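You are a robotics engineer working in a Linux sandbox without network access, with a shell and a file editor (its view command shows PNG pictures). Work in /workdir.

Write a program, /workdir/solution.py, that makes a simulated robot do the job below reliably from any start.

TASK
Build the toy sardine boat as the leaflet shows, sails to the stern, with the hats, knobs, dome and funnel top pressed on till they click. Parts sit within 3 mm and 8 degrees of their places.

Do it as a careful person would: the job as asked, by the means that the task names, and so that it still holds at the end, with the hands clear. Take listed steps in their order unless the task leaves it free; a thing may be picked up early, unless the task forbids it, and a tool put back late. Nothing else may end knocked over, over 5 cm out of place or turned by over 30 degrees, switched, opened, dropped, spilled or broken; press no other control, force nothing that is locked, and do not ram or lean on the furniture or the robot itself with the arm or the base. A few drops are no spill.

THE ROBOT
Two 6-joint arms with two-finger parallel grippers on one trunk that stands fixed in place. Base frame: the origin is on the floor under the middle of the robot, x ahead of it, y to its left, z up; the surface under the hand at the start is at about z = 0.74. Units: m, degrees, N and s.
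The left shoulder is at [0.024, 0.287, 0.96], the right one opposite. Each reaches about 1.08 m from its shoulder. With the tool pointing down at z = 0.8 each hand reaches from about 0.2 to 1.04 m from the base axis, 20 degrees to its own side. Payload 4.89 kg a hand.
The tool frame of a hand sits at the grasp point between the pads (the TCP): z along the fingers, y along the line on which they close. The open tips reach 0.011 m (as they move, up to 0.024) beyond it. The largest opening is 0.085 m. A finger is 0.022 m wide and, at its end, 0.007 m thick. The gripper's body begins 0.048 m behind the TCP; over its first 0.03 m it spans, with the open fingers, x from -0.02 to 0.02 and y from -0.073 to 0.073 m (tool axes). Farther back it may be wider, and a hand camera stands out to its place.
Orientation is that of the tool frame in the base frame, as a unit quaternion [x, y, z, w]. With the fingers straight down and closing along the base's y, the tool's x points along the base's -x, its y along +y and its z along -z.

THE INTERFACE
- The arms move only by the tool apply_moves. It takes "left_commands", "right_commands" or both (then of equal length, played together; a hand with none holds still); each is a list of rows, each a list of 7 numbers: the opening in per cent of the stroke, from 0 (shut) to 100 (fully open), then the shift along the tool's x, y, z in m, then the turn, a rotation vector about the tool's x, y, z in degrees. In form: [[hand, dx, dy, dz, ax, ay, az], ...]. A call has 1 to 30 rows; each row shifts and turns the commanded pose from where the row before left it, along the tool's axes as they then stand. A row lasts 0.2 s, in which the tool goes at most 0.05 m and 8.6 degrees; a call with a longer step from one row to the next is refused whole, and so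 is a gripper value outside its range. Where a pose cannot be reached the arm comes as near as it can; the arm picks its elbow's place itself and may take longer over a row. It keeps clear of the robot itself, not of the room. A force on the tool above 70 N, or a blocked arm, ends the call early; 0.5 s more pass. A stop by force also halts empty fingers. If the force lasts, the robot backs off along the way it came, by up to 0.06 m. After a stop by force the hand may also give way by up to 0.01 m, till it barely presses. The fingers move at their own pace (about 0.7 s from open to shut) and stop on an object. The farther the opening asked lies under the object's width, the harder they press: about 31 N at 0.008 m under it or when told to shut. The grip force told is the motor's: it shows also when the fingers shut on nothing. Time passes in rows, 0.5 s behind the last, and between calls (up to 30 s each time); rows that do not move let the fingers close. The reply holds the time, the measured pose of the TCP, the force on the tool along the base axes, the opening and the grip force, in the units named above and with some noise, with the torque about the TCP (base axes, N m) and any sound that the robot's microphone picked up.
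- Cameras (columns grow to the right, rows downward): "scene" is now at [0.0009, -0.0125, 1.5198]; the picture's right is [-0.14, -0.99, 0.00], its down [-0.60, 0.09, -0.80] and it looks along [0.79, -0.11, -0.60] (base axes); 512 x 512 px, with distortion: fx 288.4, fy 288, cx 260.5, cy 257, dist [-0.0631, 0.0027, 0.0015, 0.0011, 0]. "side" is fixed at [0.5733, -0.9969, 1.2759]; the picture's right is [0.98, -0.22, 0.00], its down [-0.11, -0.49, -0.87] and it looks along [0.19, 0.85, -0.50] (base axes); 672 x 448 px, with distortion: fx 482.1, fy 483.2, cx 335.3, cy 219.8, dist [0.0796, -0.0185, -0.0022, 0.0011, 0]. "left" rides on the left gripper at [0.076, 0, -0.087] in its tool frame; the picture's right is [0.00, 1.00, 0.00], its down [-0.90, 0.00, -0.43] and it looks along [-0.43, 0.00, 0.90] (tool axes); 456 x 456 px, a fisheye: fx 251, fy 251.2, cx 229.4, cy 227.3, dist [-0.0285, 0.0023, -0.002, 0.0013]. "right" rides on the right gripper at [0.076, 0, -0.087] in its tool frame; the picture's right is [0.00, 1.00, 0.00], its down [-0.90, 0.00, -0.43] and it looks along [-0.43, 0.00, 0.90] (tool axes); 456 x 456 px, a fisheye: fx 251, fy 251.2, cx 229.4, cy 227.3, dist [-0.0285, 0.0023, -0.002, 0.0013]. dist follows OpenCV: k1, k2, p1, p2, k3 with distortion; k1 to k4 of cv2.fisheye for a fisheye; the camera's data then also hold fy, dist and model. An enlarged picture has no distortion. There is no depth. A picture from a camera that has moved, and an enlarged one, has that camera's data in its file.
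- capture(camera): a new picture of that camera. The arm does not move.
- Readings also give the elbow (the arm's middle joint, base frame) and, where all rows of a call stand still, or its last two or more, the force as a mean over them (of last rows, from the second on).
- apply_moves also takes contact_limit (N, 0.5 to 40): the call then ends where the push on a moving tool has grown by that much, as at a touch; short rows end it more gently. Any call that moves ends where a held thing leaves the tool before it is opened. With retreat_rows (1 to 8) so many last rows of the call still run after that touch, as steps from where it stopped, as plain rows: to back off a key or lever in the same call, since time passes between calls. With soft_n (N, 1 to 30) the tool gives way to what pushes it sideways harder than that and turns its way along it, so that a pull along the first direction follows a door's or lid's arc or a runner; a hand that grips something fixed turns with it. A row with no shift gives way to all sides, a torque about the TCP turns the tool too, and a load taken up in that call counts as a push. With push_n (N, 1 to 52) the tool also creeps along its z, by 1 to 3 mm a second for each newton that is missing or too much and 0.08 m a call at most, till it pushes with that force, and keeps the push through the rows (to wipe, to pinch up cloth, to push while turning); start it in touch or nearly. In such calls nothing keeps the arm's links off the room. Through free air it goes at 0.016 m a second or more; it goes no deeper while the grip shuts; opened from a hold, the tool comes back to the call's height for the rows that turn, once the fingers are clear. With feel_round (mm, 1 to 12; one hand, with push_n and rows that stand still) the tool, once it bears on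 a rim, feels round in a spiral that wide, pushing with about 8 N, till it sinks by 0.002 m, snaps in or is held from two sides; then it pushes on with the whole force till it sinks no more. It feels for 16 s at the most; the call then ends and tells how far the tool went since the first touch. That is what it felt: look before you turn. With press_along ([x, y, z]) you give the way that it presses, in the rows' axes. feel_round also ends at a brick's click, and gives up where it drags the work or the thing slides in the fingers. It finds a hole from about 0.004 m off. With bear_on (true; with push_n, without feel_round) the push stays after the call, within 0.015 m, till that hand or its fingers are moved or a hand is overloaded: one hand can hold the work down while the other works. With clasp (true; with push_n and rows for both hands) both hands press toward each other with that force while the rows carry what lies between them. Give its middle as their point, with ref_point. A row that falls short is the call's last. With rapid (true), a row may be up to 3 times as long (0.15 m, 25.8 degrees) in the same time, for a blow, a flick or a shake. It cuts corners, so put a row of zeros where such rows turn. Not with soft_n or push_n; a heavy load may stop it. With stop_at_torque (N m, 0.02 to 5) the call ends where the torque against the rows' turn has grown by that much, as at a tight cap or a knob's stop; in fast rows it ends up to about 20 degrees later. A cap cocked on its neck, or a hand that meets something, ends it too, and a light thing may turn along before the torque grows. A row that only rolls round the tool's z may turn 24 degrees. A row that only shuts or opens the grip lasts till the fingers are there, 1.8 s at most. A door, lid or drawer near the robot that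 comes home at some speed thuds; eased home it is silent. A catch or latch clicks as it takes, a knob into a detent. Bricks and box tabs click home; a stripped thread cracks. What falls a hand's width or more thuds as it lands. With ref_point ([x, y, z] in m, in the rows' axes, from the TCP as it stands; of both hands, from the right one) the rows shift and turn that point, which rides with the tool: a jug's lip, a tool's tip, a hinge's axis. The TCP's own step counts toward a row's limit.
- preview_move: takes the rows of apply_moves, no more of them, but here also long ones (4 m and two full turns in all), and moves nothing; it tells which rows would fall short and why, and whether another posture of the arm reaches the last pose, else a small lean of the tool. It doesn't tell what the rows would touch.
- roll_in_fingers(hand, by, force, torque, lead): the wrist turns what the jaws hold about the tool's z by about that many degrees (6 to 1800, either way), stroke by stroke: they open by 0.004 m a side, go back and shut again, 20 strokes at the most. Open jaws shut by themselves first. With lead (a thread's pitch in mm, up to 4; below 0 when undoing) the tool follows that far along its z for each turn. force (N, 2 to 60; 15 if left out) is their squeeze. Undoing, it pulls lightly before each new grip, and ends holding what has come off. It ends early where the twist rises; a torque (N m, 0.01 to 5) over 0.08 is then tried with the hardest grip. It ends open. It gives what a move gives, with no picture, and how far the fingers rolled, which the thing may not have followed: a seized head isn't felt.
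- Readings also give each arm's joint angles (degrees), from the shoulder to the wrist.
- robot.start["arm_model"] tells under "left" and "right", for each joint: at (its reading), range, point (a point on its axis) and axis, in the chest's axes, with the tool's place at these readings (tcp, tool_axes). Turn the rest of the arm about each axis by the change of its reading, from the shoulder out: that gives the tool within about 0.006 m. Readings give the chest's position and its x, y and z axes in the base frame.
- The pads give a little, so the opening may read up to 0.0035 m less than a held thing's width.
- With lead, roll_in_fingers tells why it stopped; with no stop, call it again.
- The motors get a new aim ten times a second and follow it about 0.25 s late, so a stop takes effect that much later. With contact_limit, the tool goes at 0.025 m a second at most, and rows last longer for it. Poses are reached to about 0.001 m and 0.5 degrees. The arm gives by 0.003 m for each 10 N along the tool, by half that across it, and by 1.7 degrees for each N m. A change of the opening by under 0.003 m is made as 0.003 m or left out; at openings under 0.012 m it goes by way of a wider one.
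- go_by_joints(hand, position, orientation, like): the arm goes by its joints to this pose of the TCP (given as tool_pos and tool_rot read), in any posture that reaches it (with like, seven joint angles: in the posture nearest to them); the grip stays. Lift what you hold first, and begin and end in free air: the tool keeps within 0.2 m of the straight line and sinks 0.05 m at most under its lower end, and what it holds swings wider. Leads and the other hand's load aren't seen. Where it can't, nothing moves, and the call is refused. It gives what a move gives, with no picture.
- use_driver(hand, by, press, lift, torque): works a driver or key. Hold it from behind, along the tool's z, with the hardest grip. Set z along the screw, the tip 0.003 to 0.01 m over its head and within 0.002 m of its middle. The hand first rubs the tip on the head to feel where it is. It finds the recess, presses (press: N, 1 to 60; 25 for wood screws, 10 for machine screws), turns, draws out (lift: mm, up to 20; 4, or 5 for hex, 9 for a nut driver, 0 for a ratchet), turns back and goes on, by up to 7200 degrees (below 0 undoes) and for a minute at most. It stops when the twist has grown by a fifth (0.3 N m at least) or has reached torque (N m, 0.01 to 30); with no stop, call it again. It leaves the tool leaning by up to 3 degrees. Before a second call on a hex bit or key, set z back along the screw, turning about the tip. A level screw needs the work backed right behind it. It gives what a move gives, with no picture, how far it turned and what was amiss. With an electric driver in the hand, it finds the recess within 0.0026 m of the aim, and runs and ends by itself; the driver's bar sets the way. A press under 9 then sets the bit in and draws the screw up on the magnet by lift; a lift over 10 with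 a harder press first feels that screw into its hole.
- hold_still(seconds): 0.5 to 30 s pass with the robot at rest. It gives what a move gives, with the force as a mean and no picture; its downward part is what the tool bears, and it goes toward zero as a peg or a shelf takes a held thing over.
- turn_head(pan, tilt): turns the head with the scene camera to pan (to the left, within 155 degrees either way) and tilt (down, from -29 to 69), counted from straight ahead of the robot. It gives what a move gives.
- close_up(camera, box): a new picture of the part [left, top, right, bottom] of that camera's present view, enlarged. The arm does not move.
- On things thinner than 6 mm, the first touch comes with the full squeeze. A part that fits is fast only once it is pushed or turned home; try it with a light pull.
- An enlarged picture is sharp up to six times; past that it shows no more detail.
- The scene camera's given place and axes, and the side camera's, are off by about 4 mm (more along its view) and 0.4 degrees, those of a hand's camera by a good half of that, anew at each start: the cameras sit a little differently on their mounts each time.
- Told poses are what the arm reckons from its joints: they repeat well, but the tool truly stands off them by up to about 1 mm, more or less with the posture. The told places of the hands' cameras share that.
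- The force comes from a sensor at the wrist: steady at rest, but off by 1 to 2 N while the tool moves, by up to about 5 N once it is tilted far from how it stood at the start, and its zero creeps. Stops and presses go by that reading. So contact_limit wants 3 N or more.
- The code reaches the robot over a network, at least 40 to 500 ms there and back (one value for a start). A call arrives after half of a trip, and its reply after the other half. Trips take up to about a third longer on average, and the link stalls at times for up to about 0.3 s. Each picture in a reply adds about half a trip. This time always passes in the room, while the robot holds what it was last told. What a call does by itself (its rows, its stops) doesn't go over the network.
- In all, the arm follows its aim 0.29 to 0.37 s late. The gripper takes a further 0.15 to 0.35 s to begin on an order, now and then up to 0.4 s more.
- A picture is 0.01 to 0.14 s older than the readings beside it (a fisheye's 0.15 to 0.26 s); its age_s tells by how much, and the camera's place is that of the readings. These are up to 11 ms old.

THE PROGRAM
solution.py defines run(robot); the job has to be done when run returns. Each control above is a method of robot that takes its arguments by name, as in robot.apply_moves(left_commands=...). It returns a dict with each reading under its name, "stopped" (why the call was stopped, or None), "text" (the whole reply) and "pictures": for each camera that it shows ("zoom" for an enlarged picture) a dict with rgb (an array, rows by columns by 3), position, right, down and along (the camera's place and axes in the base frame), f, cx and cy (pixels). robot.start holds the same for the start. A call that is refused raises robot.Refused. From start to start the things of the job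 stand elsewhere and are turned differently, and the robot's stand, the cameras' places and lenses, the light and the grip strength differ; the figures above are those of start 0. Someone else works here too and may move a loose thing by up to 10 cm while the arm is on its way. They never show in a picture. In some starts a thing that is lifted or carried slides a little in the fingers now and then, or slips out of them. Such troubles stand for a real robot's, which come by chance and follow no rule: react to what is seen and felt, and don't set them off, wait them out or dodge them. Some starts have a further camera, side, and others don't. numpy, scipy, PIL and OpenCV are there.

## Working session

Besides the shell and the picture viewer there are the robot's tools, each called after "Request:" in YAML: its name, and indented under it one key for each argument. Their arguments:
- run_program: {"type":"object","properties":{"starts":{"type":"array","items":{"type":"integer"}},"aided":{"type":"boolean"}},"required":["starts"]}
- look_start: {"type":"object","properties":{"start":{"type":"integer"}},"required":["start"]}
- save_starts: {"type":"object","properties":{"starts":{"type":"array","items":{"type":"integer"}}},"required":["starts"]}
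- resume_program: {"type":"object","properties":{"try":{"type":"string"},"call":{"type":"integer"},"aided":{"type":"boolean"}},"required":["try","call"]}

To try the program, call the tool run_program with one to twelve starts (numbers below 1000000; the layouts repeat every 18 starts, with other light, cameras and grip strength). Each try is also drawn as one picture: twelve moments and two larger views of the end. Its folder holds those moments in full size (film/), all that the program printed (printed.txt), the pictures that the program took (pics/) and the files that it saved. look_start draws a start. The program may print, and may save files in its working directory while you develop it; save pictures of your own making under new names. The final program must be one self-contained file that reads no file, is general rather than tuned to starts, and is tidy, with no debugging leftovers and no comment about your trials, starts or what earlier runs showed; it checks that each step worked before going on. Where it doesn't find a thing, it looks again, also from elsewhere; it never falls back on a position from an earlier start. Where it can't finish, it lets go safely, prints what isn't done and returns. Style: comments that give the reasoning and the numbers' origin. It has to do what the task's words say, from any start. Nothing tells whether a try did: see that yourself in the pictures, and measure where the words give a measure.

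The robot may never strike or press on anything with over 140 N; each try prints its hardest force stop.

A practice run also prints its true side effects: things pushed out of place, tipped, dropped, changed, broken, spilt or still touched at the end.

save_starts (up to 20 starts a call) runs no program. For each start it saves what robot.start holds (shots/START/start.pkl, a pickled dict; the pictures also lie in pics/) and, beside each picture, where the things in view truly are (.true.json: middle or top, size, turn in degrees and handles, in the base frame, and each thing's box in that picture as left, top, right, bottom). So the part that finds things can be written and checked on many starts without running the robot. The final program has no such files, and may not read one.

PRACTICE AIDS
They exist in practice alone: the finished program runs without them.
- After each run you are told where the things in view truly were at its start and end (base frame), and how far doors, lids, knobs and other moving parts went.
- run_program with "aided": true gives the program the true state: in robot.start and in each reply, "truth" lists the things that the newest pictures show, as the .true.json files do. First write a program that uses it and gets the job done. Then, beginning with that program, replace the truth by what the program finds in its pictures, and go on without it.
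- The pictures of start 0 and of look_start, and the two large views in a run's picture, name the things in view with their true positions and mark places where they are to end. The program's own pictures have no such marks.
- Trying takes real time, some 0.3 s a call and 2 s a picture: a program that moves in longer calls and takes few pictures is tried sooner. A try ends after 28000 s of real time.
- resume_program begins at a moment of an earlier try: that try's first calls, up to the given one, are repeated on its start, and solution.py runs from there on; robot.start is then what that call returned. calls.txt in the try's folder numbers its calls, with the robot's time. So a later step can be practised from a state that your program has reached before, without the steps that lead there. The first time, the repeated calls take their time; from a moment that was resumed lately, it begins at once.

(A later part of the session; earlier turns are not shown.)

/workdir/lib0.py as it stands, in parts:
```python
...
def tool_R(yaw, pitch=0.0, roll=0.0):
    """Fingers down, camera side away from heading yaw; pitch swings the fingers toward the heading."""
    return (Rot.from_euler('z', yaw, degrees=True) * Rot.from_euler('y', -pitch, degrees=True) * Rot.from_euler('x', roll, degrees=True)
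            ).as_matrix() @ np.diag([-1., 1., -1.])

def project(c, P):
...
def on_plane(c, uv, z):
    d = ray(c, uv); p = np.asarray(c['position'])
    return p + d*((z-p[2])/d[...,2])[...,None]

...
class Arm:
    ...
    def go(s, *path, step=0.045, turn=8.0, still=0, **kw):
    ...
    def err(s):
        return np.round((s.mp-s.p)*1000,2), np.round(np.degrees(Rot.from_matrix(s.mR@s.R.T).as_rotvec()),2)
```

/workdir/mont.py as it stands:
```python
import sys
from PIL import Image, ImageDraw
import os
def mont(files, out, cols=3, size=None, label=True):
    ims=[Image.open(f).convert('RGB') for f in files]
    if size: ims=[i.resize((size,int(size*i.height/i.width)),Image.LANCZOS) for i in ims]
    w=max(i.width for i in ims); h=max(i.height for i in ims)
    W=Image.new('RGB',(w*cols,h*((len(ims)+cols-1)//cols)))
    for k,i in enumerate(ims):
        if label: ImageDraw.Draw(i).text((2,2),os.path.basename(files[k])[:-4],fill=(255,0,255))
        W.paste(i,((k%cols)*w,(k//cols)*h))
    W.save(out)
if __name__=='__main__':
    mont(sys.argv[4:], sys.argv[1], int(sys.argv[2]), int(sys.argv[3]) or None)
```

View /workdir/v/a.png

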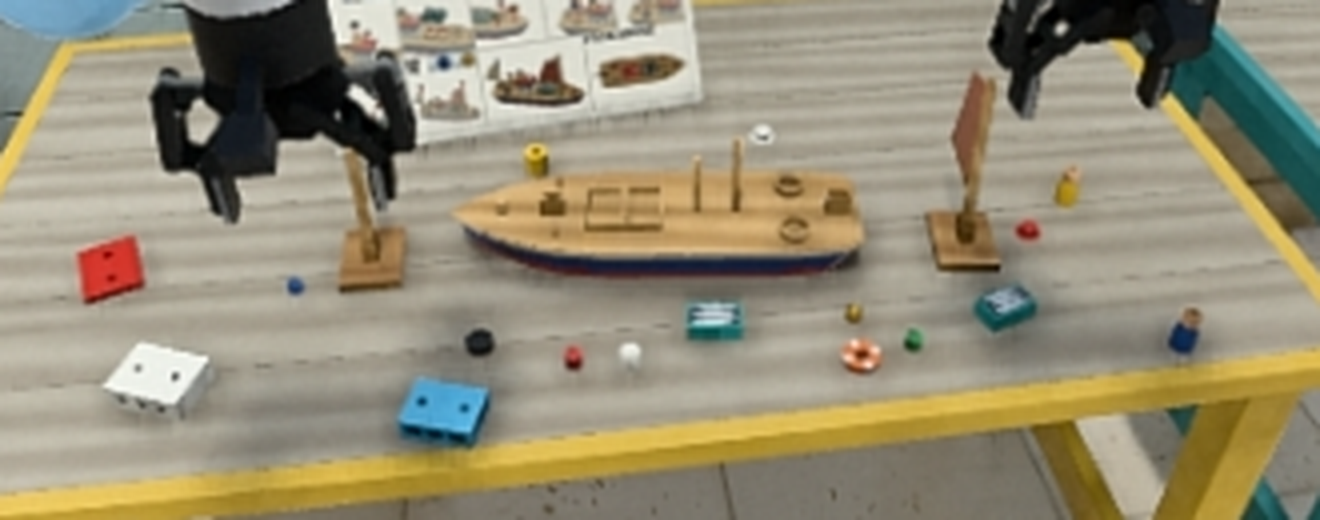

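```bash
cd /workdir; python3 - <<'EOF'
from lib0 import *
import json
c=json.load(open('shots/0/pics/000_scene.json'))
for n,p in dict(bk=(295,285),wh=(762,133),rh=(1028,229),yk=(853,312),dome=(630,355),mz=(372,258),ms=(965,238)).items():
    print(n,on_plane(c,np.array(p)/4+[90,220]-0.375,0.747))
EOF
cat lib0.py > solution.py; cat >> solution.py <<'EOF'

def cam_of(arm, c0, T0):
    p0, R0 = T0
    M = arm.mR@R0.T
    c = dict(c0); c['position'] = arm.mp + M@(np.asarray(c0['position'])-p0)
    for k in ('right','down','along'): c[k] = M@np.asarray(c0[k])
    return c

def zoom_at(robot, cam, c, P, size, name):
    u, v = project(c, P)
    half = max(38, c['f']*size/2/np.linalg.norm(P-c['position']))
    z = robot.close_up(camera=cam, box=[int(u-half), int(v-half), int(u+half), int(v+half)])['pictures']['zoom']
    print(name, half)
    return z

def run(robot):
    P = dict(cabin=(0.729,0.347,0.752,0.11), wheel=(0.661,0.097,0.751,0.10), roof=(0.894,0.432,0.744,0.11), ftop=(0.744,0.068,0.746,0.04),
      rlamp=(0.711,-0.015,0.749,0.04), dome=(0.706,-0.065,0.751,0.04), bknob=(0.83,0.238,0.747,0.04), funnel=(0.998,0.005,0.753,0.04))
    Q = dict(block=(0.738,-0.147,0.749,0.08), buoy=(0.68,-0.27,0.744,0.05), glamp=(0.69,-0.321,0.749,0.04), yknob=(0.735,-0.27,0.747,0.04),
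      skipper=(0.654,-0.565,0.764,0.07), rhat=(0.825,-0.485,0.745,0.04), deck=(0.866,-0.541,0.764,0.07), what=(1.0,-0.235,0.745,0.04))
    for side, parts in (('left',P),('right',Q)):
        A = Arm(robot, side); c0 = robot.start['pictures'][side]; T0 = (A.mp.copy(), A.mR.copy()); home=(A.p.copy(),A.R.copy())
        for n,(x,y,z,s) in parts.items():
            X = np.array([x,y,z]); R = tool_R(0)
            up = lambda p: np.array([p[0],p[1],1.0])
            zz = 0.81 if n not in ('bknob','rhat') else 0.86
            if n=='deck': zz=0.83
            off = {'bknob':[-0.02,0.02,0],'rhat':[-0.03,-0.02,0],'deck':[-0.02,-0.01,0]}.get(n,[0,0,0])
            T = np.array([x,y,zz])+off
            A.go((up(A.p),A.R),(up(T),R),(T,R), still=2)
            zoom_at(robot, side, cam_of(A,c0,T0), X, s, n)
            if n in ('funnel','what'): continue
            R = tool_R(0,45); T = np.array([x-0.06,y,0.83])+off
            if n=='bknob': T[1]+=0.03
            A.go((T+[0,0,0.06],A.R),(T+[0,0,0.06],R),(T,R), still=2)
            zoom_at(robot, side, cam_of(A,c0,T0), X, s, n); print(A.err())
            A.go((T+[-0.03,0,0.15],R))
        A.go((up(A.p),A.R),home)
EOF
```

```text
bk [0.84998903 0.24517063 0.747     ]
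wh [ 1.02932667 -0.25053137  0.747     ]
rh [ 0.82794273 -0.48739392  0.747     ]
yk [ 0.7387225  -0.27933084  0.747     ]
dome [ 0.71474262 -0.06677987  0.747     ]
mz [0.8789157  0.17322675 0.747     ]
ms [ 0.82402266 -0.4186069   0.747     ]
```

Request:
run_program:
  starts: [0]

```text
start 0: the program ran to its end; ended at 139 s after 76 calls; force stops 0; side effects: none; picture: runs/004_start0/film.png
truly, at the start (base frame, m): boat hull middle [0.863, -0.107, 0.805], turned 82.0 degrees; boat cabin middle [0.729, 0.347, 0.752], turned -113.0 degrees; boat wheelhouse middle [0.661, 0.097, 0.751], turned 71.0 degrees; wheelhouse roof middle [0.894, 0.432, 0.744], turned 19.0 degrees; boat funnel middle [0.998, 0.005, 0.753], turned 25.0 degrees; red boat lamp middle [0.711, -0.015, 0.749], turned -17.0 degrees; green boat lamp middle [0.69, -0.321, 0.749], turned 142.0 degrees; boat lifebuoy middle [0.68, -0.27, 0.744], turned -89.0 degrees; sardine block middle [0.738, -0.147, 0.749], turned -7.0 degrees; sardine block middle [0.717, -0.418, 0.749], turned 18.0 degrees; toy skipper middle [0.654, -0.565, 0.764], turned 73.0 degrees; toy deckhand middle [0.866, -0.541, 0.764], turned 128.0 degrees; main sail middle [0.866, -0.419, 0.844], turned 171.0 degrees; mizzen sail middle [0.896, 0.172, 0.82], turned 180.0 degrees; funnel top middle [0.744, 0.068, 0.746], turned 173.0 degrees; radar dome middle [0.706, -0.065, 0.751], turned -72.0 degrees
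truly, at the end (base frame, m): boat hull middle [0.863, -0.107, 0.805], turned 82.0 degrees; boat cabin middle [0.729, 0.347, 0.752], turned -113.0 degrees; boat wheelhouse middle [0.661, 0.097, 0.751], turned 71.0 degrees; wheelhouse roof middle [0.894, 0.432, 0.744], turned 19.0 degrees; boat funnel middle [0.998, 0.005, 0.753], turned 25.0 degrees; red boat lamp middle [0.711, -0.015, 0.749], turned -17.0 degrees; green boat lamp middle [0.69, -0.321, 0.749], turned 142.0 degrees; boat lifebuoy middle [0.68, -0.27, 0.744], turned -89.0 degrees; sardine block middle [0.738, -0.147, 0.749], turned -7.0 degrees; sardine block middle [0.717, -0.418, 0.749], turned 18.0 degrees; toy skipper middle [0.654, -0.565, 0.764], turned 73.0 degrees; toy deckhand middle [0.866, -0.541, 0.764], turned 128.0 degrees; main sail middle [0.866, -0.419, 0.844], turned 171.0 degrees; mizzen sail middle [0.896, 0.172, 0.82], turned 180.0 degrees; funnel top middle [0.744, 0.068, 0.746], turned 173.0 degrees; radar dome middle [0.706, -0.065, 0.751], turned -72.0 degrees
cabin 84.34491198673334
cabin 70.81217476247343
(array([-0.3,  0.3, -0.6]), array([ 0.04, -0.03, -0.11]))
wheel 76.48108059980773
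wheel 64.12700424037531
(array([-0.4, -0.1,  0.1]), array([-0.17, -0.13, -0.19]))
roof 80.93935918526319
roof 69.63609325596926
(array([0.4, 0.4, 0. ]), array([ 0.11, -0.03,  0.04]))
ftop 38
ftop 38
(array([-0.2,  1.2,  0.5]), array([-0.17, -0.03, -0.19]))
rlamp 38
rlamp 38
(array([0.4, 1.4, 0.1]), array([-0.21,  0.18, -0.09]))
dome 38
dome 38
(array([ 0.2,  1.3, -0.2]), array([-0.09, -0.18,  0.21]))
bknob 38
bknob 38
(array([0. , 1.8, 0. ]), array([-0.02,  0.23, -0.26]))
funnel 38
block 60.47335855221914
block 51.11636180364443
(array([-0.4,  0.3,  0. ]), array([-0.04, -0.03,  0.11]))
buoy 38
buoy 38
(array([-0. ,  0.5,  0.1]), array([ 0.21, -0.13,  0.09]))
glamp 38
glamp 38
(array([0. , 0.8, 0.2]), array([0.21, 0.08, 0.09]))
yknob 38
yknob 38
(array([0.1, 0.7, 0.2]), array([ 0.04,  0.08, -0.11]))
skipper 57.54086831617233
skipper 46.37372406538227
(array([0.5, 1.2, 0.6]), array([ 0.04, -0.18, -0.11]))
rhat 38
rhat 38
(array([0.3, 0.8, 0.2]), array([ 0.08, -0.03,  0.41]))
deck 48.92409407238463
deck 42.25310077647919
(array([0.8, 0.7, 0.2]), array([ 0.  , -0.03,  0.  ]))
what 38
```

```bash
cd /workdir; F=($(ls runs/004_start0/pics/*zoom.png)); echo ${#F[@]}; python3 mont.py v/a.png 3 0 ${F[@]:0:6}; python3 mont.py v/b.png 3 0 ${F[@]:6:9};  python3 mont.py v/c.png 4 0 ${F[@]:15:8}; python3 mont.py v/d.png 4 0 ${F[@]:23:8}
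```

```text
30
```

View /workdir/v/a.png

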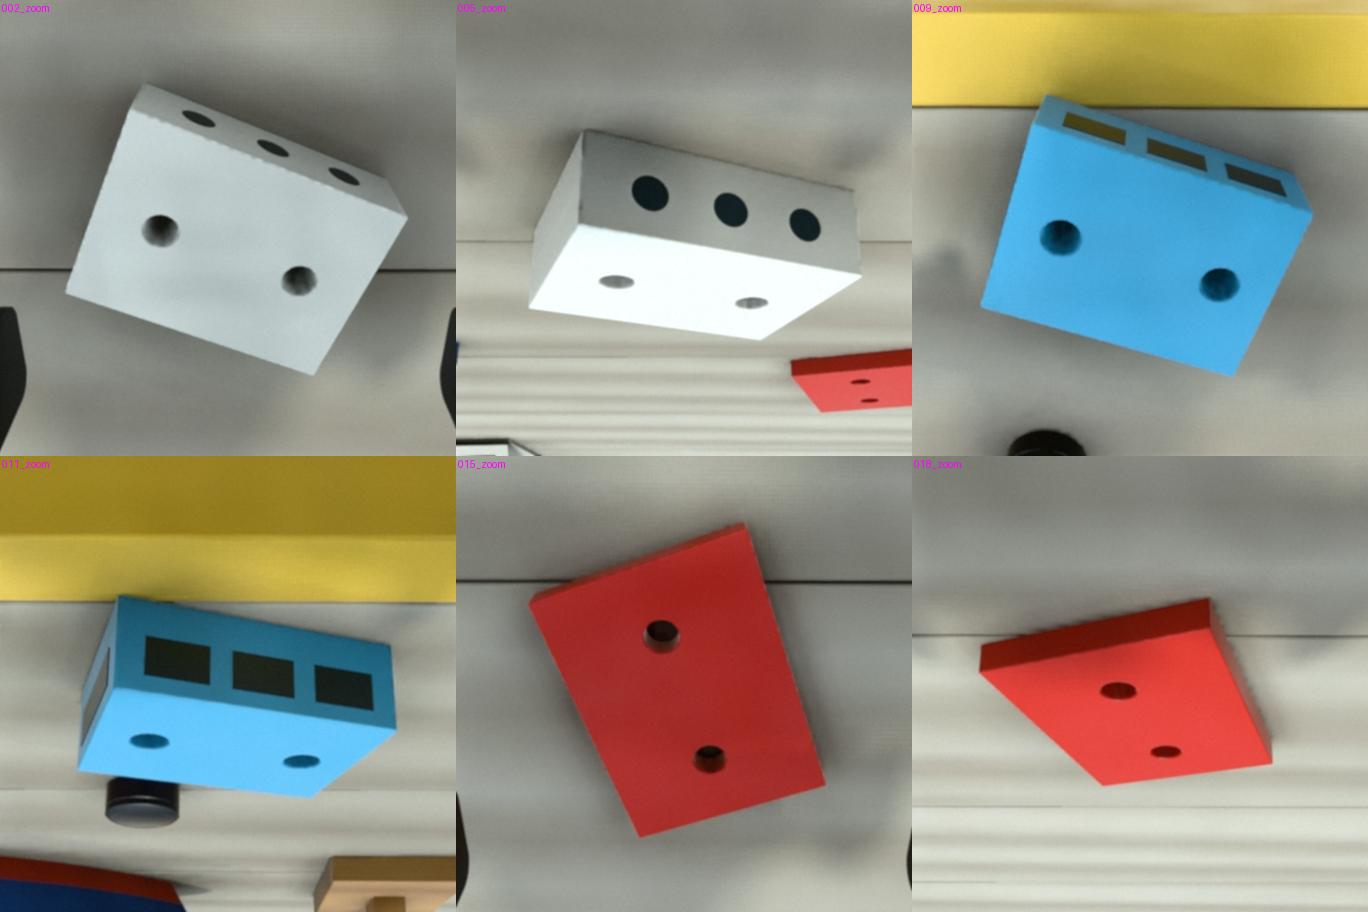

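View /workdir/v/b.png

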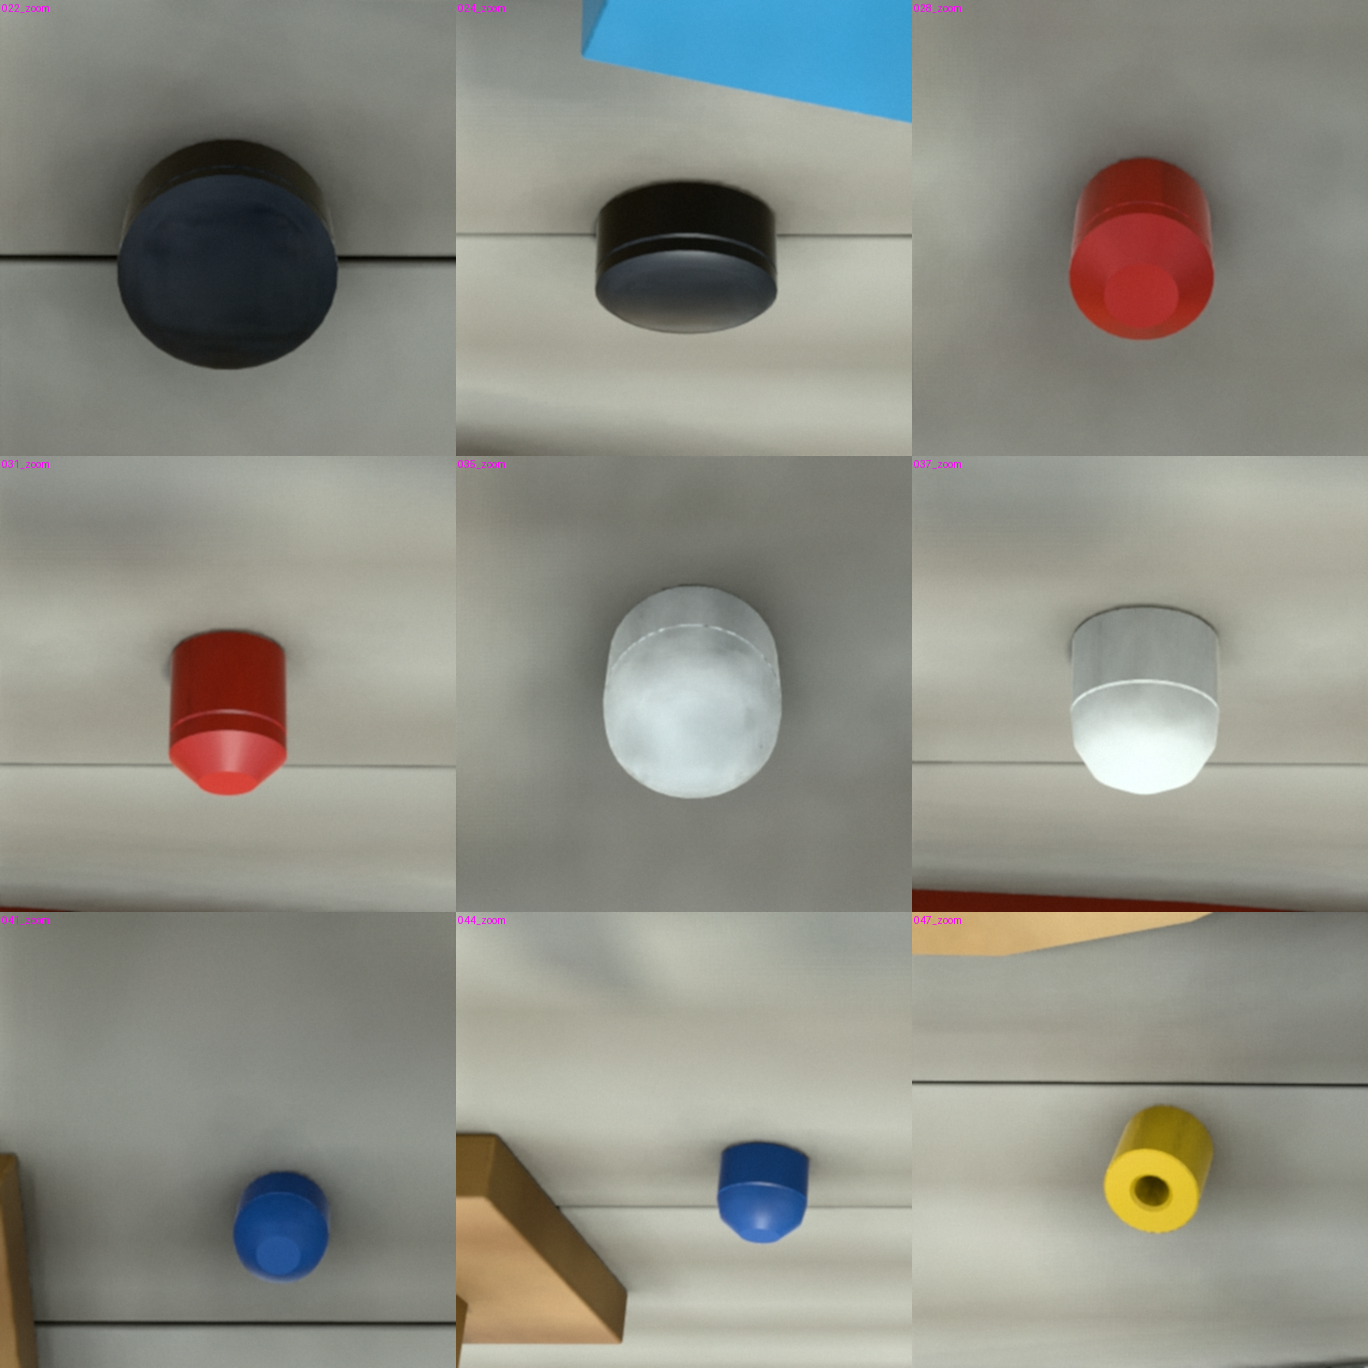

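View /workdir/v/c.png

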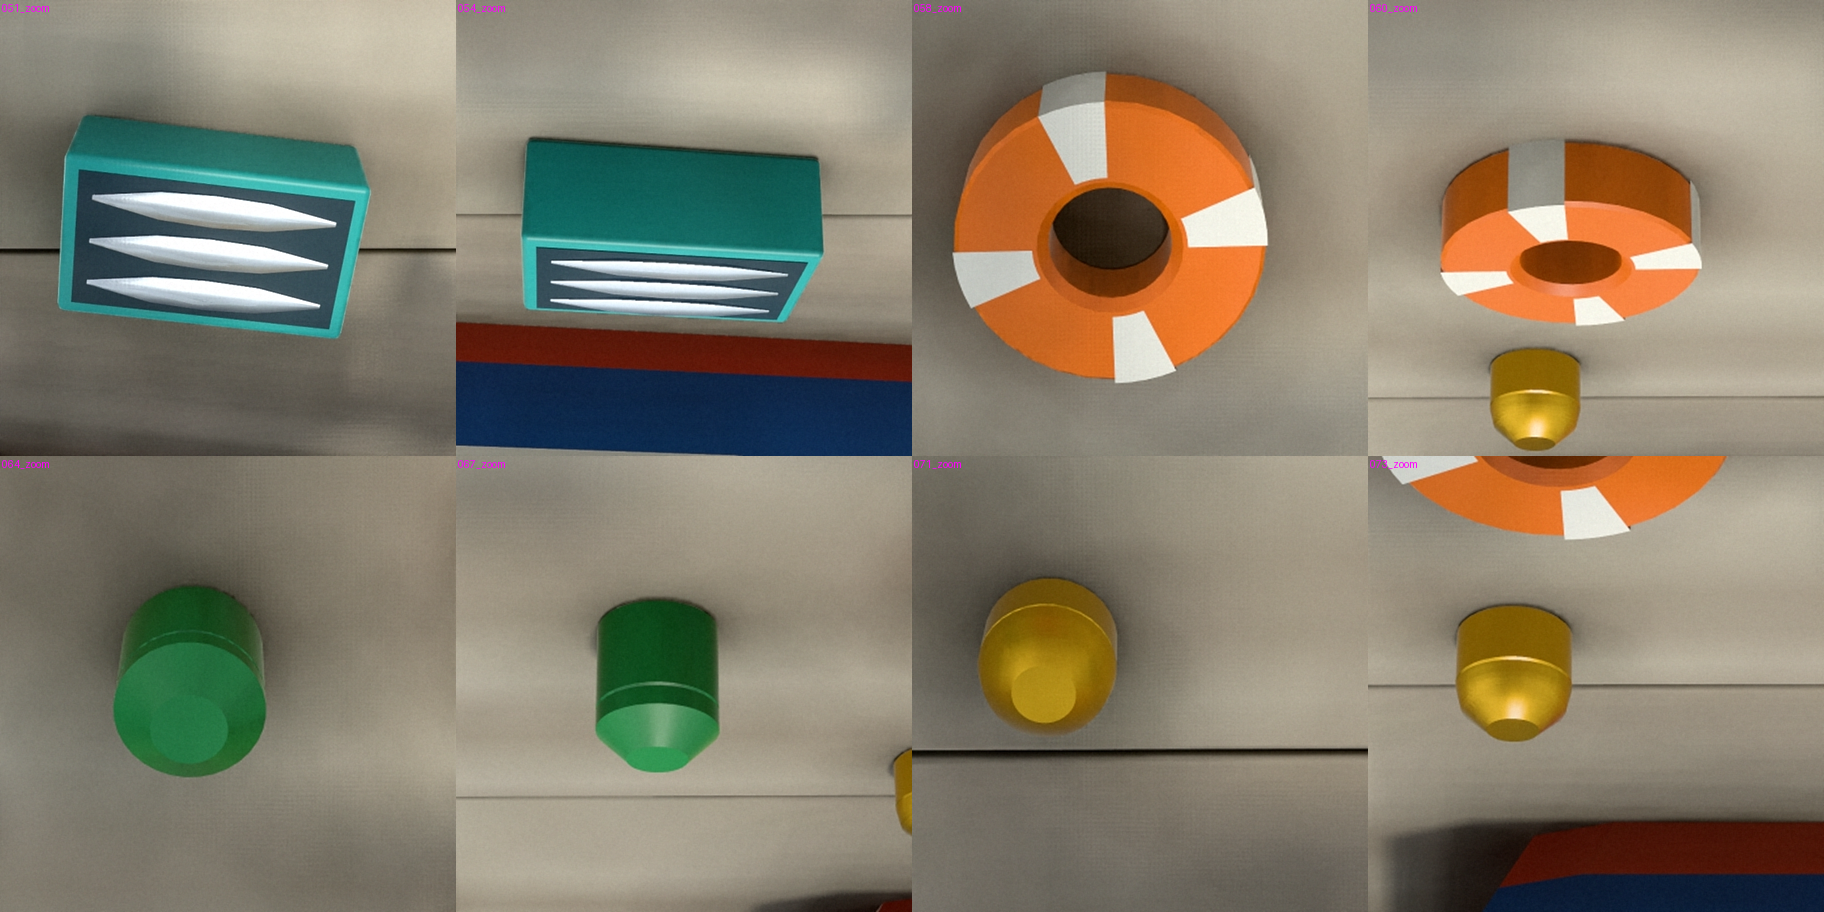

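View /workdir/v/d.png

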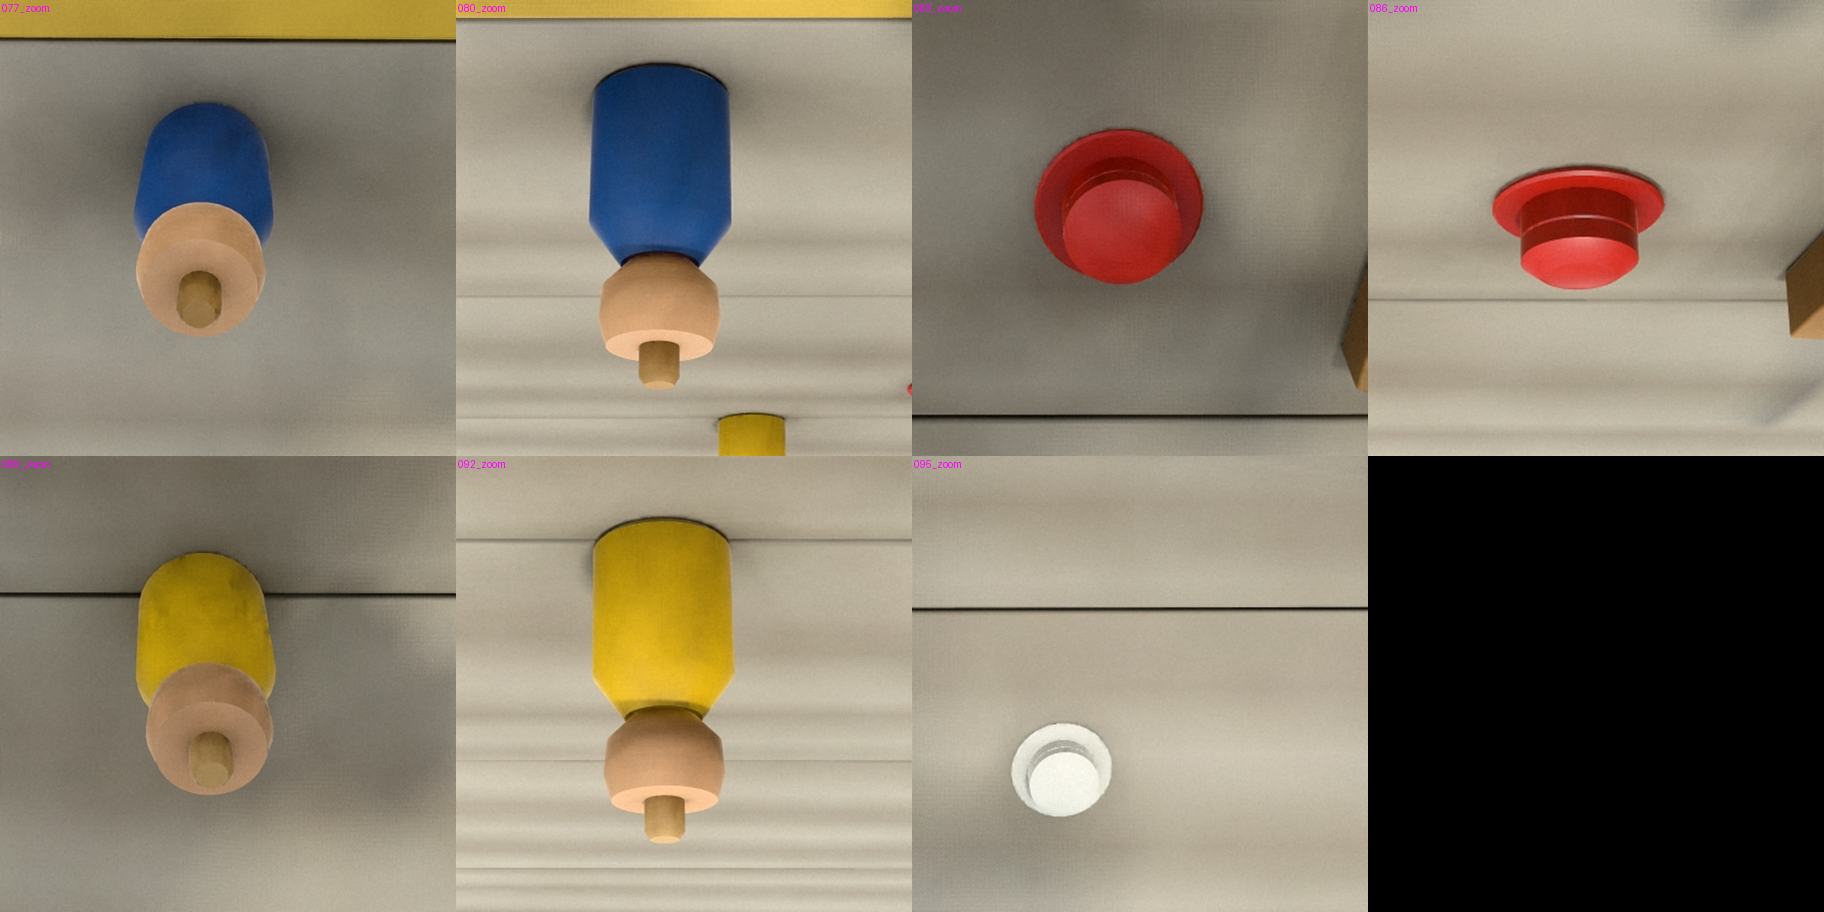

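```bash
cd /workdir; cat >> lib0.py <<'EOF'

def cam_of(arm, c0, T0):
    p0, R0 = T0
    M = arm.mR@R0.T
    c = dict(c0); c['position'] = arm.mp + M@(np.asarray(c0['position'])-p0)
    for k in ('right','down','along'): c[k] = M@np.asarray(c0[k])
    return c

def zoom_at(robot, cam, c, P, size, name=''):
    u, v = project(c, P)
    half = max(38, c['f']*size/2/np.linalg.norm(P-c['position']))
    r = robot.close_up(camera=cam, box=[int(max(0,u-half)), int(max(0,v-half)), int(min(456,u+half)), int(min(456,v+half))])
    print(name, round(half), r[cam+'_tool_pos'], r[cam+'_tool_rot'])
    return r['pictures']['zoom']
EOF
cat lib0.py > solution.py; cat >> solution.py <<'EOF'

def run(robot):
    H = lambda x,y,z: np.array([0.863,-0.107,0.74])+Rot.from_euler('z',82,degrees=True).apply([x,y,z])
    side='right'
    A = Arm(robot, side); c0 = robot.start['pictures'][side]; T0 = (A.mp.copy(), A.mR.copy()); home=(A.p.copy(),A.R.copy())
    up = lambda p: np.array([p[0],p[1],1.0])
    def view(X, T, R, s, n):
        A.go((up(A.p),A.R),(up(T),R),(T,R), still=2)
        zoom_at(robot, side, cam_of(A,c0,T0), np.array(X), s, n)
    for x in (-0.15,-0.05,0.04,0.135):
        X = H(x,0,0.05 if x!=-0.05 else 0.08)
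        view(X, X+[-0.0,0,0.12 if x!=-0.05 else 0.09], tool_R(-8), 0.13, 'top')
        view(X, X+[-0.07,0,0.06], tool_R(-8,45), 0.13, 'obl')
    X = np.array([0.866,-0.419,0.844])
    view(X, X+[0,-0.14,0.06], tool_R(81,55), 0.22, 'sail')
    zoom_at(robot, side, cam_of(A,c0,T0), np.array([0.82,-0.412,0.77]), 0.08, 'foot')
    zoom_at(robot, side, cam_of(A,c0,T0), np.array([0.82,-0.412,0.925]), 0.05, 'tip')
    X = np.array([0.82,-0.412,0.844])
    view(X, X+[-0.14,0,0.06], tool_R(-9,55), 0.22, 'sail')
    zoom_at(robot, side, cam_of(A,c0,T0), np.array([0.82,-0.412,0.77]), 0.08, 'foot')
    A.go((up(A.p),A.R),home)
    A.g=0; A.go(still=6); robot.capture(camera='right')
    robot.close_up(camera='right', box=[150,220,310,380])
    robot.close_up(camera='side', box=[190,20,330,160])
    side='left'
    A = Arm(robot, side); c0 = robot.start['pictures'][side]; T0 = (A.mp.copy(), A.mR.copy()); home=(A.p.copy(),A.R.copy())
    X = np.array([0.896,0.172,0.82])
    view(X, X+[0,0.12,0.06], tool_R(-90,55), 0.17, 'sail')
    zoom_at(robot, side, cam_of(A,c0,T0), np.array([0.87,0.172,0.77]), 0.08, 'foot')
    X = np.array([0.661,0.097,0.751])
    view(X, X+[0,0.07,0.08], tool_R(-90,40), 0.1, 'wheel')
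EOF
```

```text
(no output)
```

Request:
run_program:
  starts: [0]

```text
start 0: the program crashed; ended at 4 s after 2 calls; force stops 0; side effects: none; picture: runs/005_start0/film.png
truly, at the start (base frame, m): boat hull middle [0.863, -0.107, 0.805], turned 82.0 degrees; boat cabin middle [0.729, 0.347, 0.752], turned -113.0 degrees; boat wheelhouse middle [0.661, 0.097, 0.751], turned 71.0 degrees; wheelhouse roof middle [0.894, 0.432, 0.744], turned 19.0 degrees; boat funnel middle [0.998, 0.005, 0.753], turned 25.0 degrees; red boat lamp middle [0.711, -0.015, 0.749], turned -17.0 degrees; green boat lamp middle [0.69, -0.321, 0.749], turned 142.0 degrees; boat lifebuoy middle [0.68, -0.27, 0.744], turned -89.0 degrees; sardine block middle [0.738, -0.147, 0.749], turned -7.0 degrees; sardine block middle [0.717, -0.418, 0.749], turned 18.0 degrees; toy skipper middle [0.654, -0.565, 0.764], turned 73.0 degrees; toy deckhand middle [0.866, -0.541, 0.764], turned 128.0 degrees; main sail middle [0.866, -0.419, 0.844], turned 171.0 degrees; mizzen sail middle [0.896, 0.172, 0.82], turned 180.0 degrees; funnel top middle [0.744, 0.068, 0.746], turned 173.0 degrees; radar dome middle [0.706, -0.065, 0.751], turned -72.0 degrees
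truly, at the end (base frame, m): boat hull middle [0.863, -0.107, 0.805], turned 82.0 degrees; boat cabin middle [0.729, 0.347, 0.752], turned -113.0 degrees; boat wheelhouse middle [0.661, 0.097, 0.751], turned 71.0 degrees; wheelhouse roof middle [0.894, 0.432, 0.744], turned 19.0 degrees; boat funnel middle [0.998, 0.005, 0.753], turned 25.0 degrees; red boat lamp middle [0.711, -0.015, 0.749], turned -17.0 degrees; green boat lamp middle [0.69, -0.321, 0.749], turned 142.0 degrees; boat lifebuoy middle [0.68, -0.27, 0.744], turned -89.0 degrees; sardine block middle [0.738, -0.147, 0.749], turned -7.0 degrees; sardine block middle [0.717, -0.418, 0.749], turned 18.0 degrees; toy skipper middle [0.654, -0.565, 0.764], turned 73.0 degrees; toy deckhand middle [0.866, -0.541, 0.764], turned 128.0 degrees; main sail middle [0.866, -0.419, 0.844], turned 171.0 degrees; mizzen sail middle [0.896, 0.172, 0.82], turned 180.0 degrees; funnel top middle [0.744, 0.068, 0.746], turned 173.0 degrees; radar dome middle [0.706, -0.065, 0.751], turned -72.0 degrees
Traceback (most recent call last):
  File "solution.py", line 108, in run
    view(X, X+[-0.0,0,0.12 if x!=-0.05 else 0.09], tool_R(-8), 0.13, 'top')
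    ~~~~^^^^^^^^^^^^^^^^^^^^^^^^^^^^^^^^^^^^^^^^^^^^^^^^^^^^^^^^^^^^^^^^^^^
  File "solution.py", line 105, in view
    zoom_at(robot, side, cam_of(A,c0,T0), np.array(X), s, n)
    ~~~~~~~^^^^^^^^^^^^^^^^^^^^^^^^^^^^^^^^^^^^^^^^^^^^^^^^^
  File "solution.py", line 95, in zoom_at
    print(name, round(half), r[cam+'_tool_pos'], r[cam+'_tool_rot'])
                             ~^^^^^^^^^^^^^^^^^
KeyError: 'right_tool_pos'
```

```bash
cd /workdir; F=($(ls runs/005_start0/pics/*zoom.png)); echo ${#F[@]}; python3 mont.py v/a.png 4 0 ${F[@]:0:8}; python3 mont.py v/b.png 4 456 ${F[@]:8:10} runs/005_start0/pics/*right.png
```

```text
1
```

View /workdir/v/a.png

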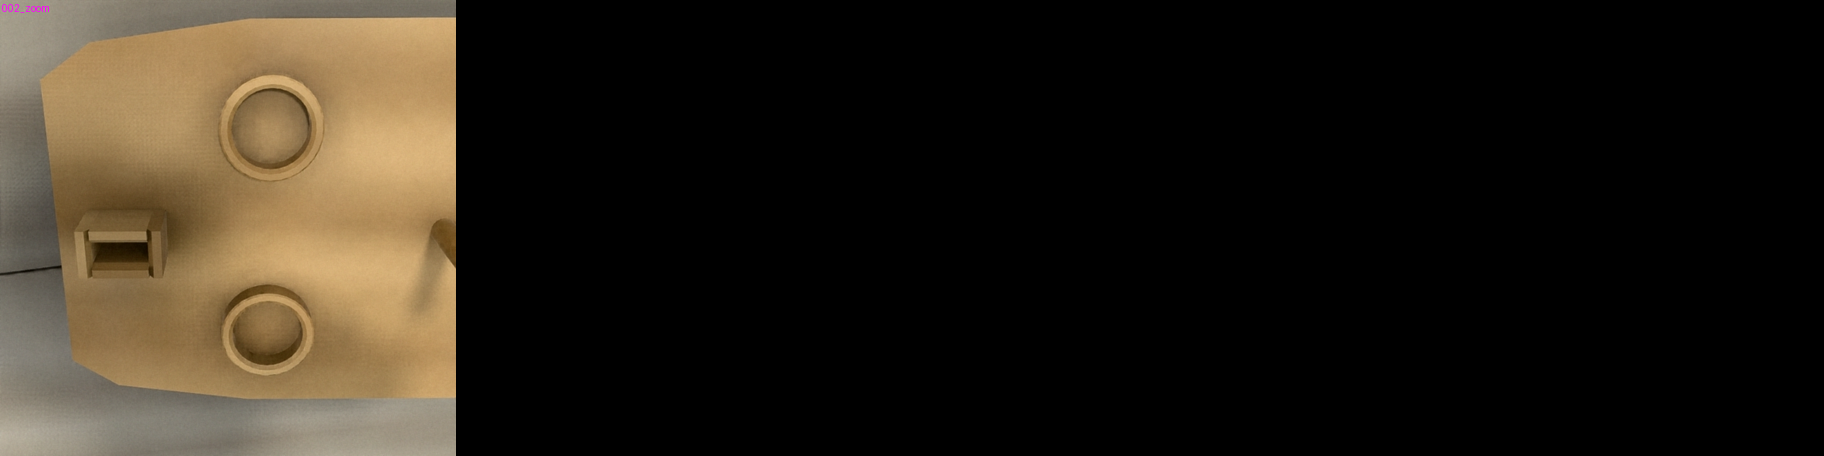

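View /workdir/v/b.png

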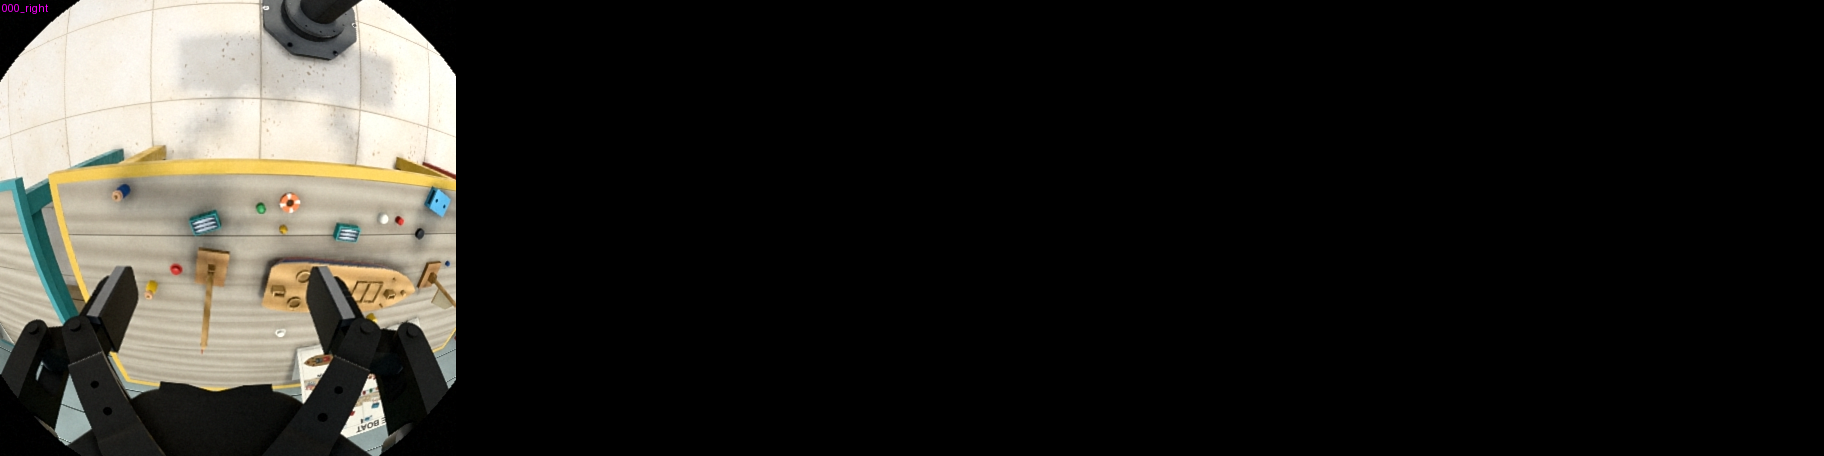

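```bash
cd /workdir; sed -i "s/print(name, round(half), r\[cam+'_tool_pos'\], r\[cam+'_tool_rot'\])/pass/" lib0.py solution.py
```

```text
(no output)
```

Request:
run_program:
  starts: [0]

```text
start 0: the program ran to its end; ended at 42 s after 33 calls; force stops 0; side effects: none; picture: runs/006_start0/film.png
truly, at the start (base frame, m): boat hull middle [0.863, -0.107, 0.805], turned 82.0 degrees; boat cabin middle [0.729, 0.347, 0.752], turned -113.0 degrees; boat wheelhouse middle [0.661, 0.097, 0.751], turned 71.0 degrees; wheelhouse roof middle [0.894, 0.432, 0.744], turned 19.0 degrees; boat funnel middle [0.998, 0.005, 0.753], turned 25.0 degrees; red boat lamp middle [0.711, -0.015, 0.749], turned -17.0 degrees; green boat lamp middle [0.69, -0.321, 0.749], turned 142.0 degrees; boat lifebuoy middle [0.68, -0.27, 0.744], turned -89.0 degrees; sardine block middle [0.738, -0.147, 0.749], turned -7.0 degrees; sardine block middle [0.717, -0.418, 0.749], turned 18.0 degrees; toy skipper middle [0.654, -0.565, 0.764], turned 73.0 degrees; toy deckhand middle [0.866, -0.541, 0.764], turned 128.0 degrees; main sail middle [0.866, -0.419, 0.844], turned 171.0 degrees; mizzen sail middle [0.896, 0.172, 0.82], turned 180.0 degrees; funnel top middle [0.744, 0.068, 0.746], turned 173.0 degrees; radar dome middle [0.706, -0.065, 0.751], turned -72.0 degrees
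truly, at the end (base frame, m): boat hull middle [0.863, -0.107, 0.805], turned 82.0 degrees; boat cabin middle [0.729, 0.347, 0.752], turned -113.0 degrees; boat wheelhouse middle [0.661, 0.097, 0.751], turned 71.0 degrees; wheelhouse roof middle [0.894, 0.432, 0.744], turned 19.0 degrees; boat funnel middle [0.998, 0.005, 0.753], turned 25.0 degrees; red boat lamp middle [0.711, -0.015, 0.749], turned -17.0 degrees; green boat lamp middle [0.69, -0.321, 0.749], turned 142.0 degrees; boat lifebuoy middle [0.68, -0.27, 0.744], turned -89.0 degrees; sardine block middle [0.738, -0.147, 0.749], turned -7.0 degrees; sardine block middle [0.717, -0.418, 0.749], turned 18.0 degrees; toy skipper middle [0.654, -0.565, 0.764], turned 73.0 degrees; toy deckhand middle [0.866, -0.541, 0.764], turned 128.0 degrees; main sail middle [0.866, -0.419, 0.844], turned 171.0 degrees; mizzen sail middle [0.896, 0.172, 0.82], turned 180.0 degrees; funnel top middle [0.744, 0.068, 0.746], turned 173.0 degrees; radar dome middle [0.706, -0.065, 0.751], turned -72.0 degrees
```

```bash
cd /workdir; F=($(ls runs/006_start0/pics/*zoom.png)); echo ${#F[@]}; python3 mont.py v/a.png 4 0 ${F[@]:0:8}; python3 mont.py v/b.png 4 456 ${F[@]:8:10} $(ls runs/006_start0/pics/*right.png | tail -1)
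```

```text
18
```

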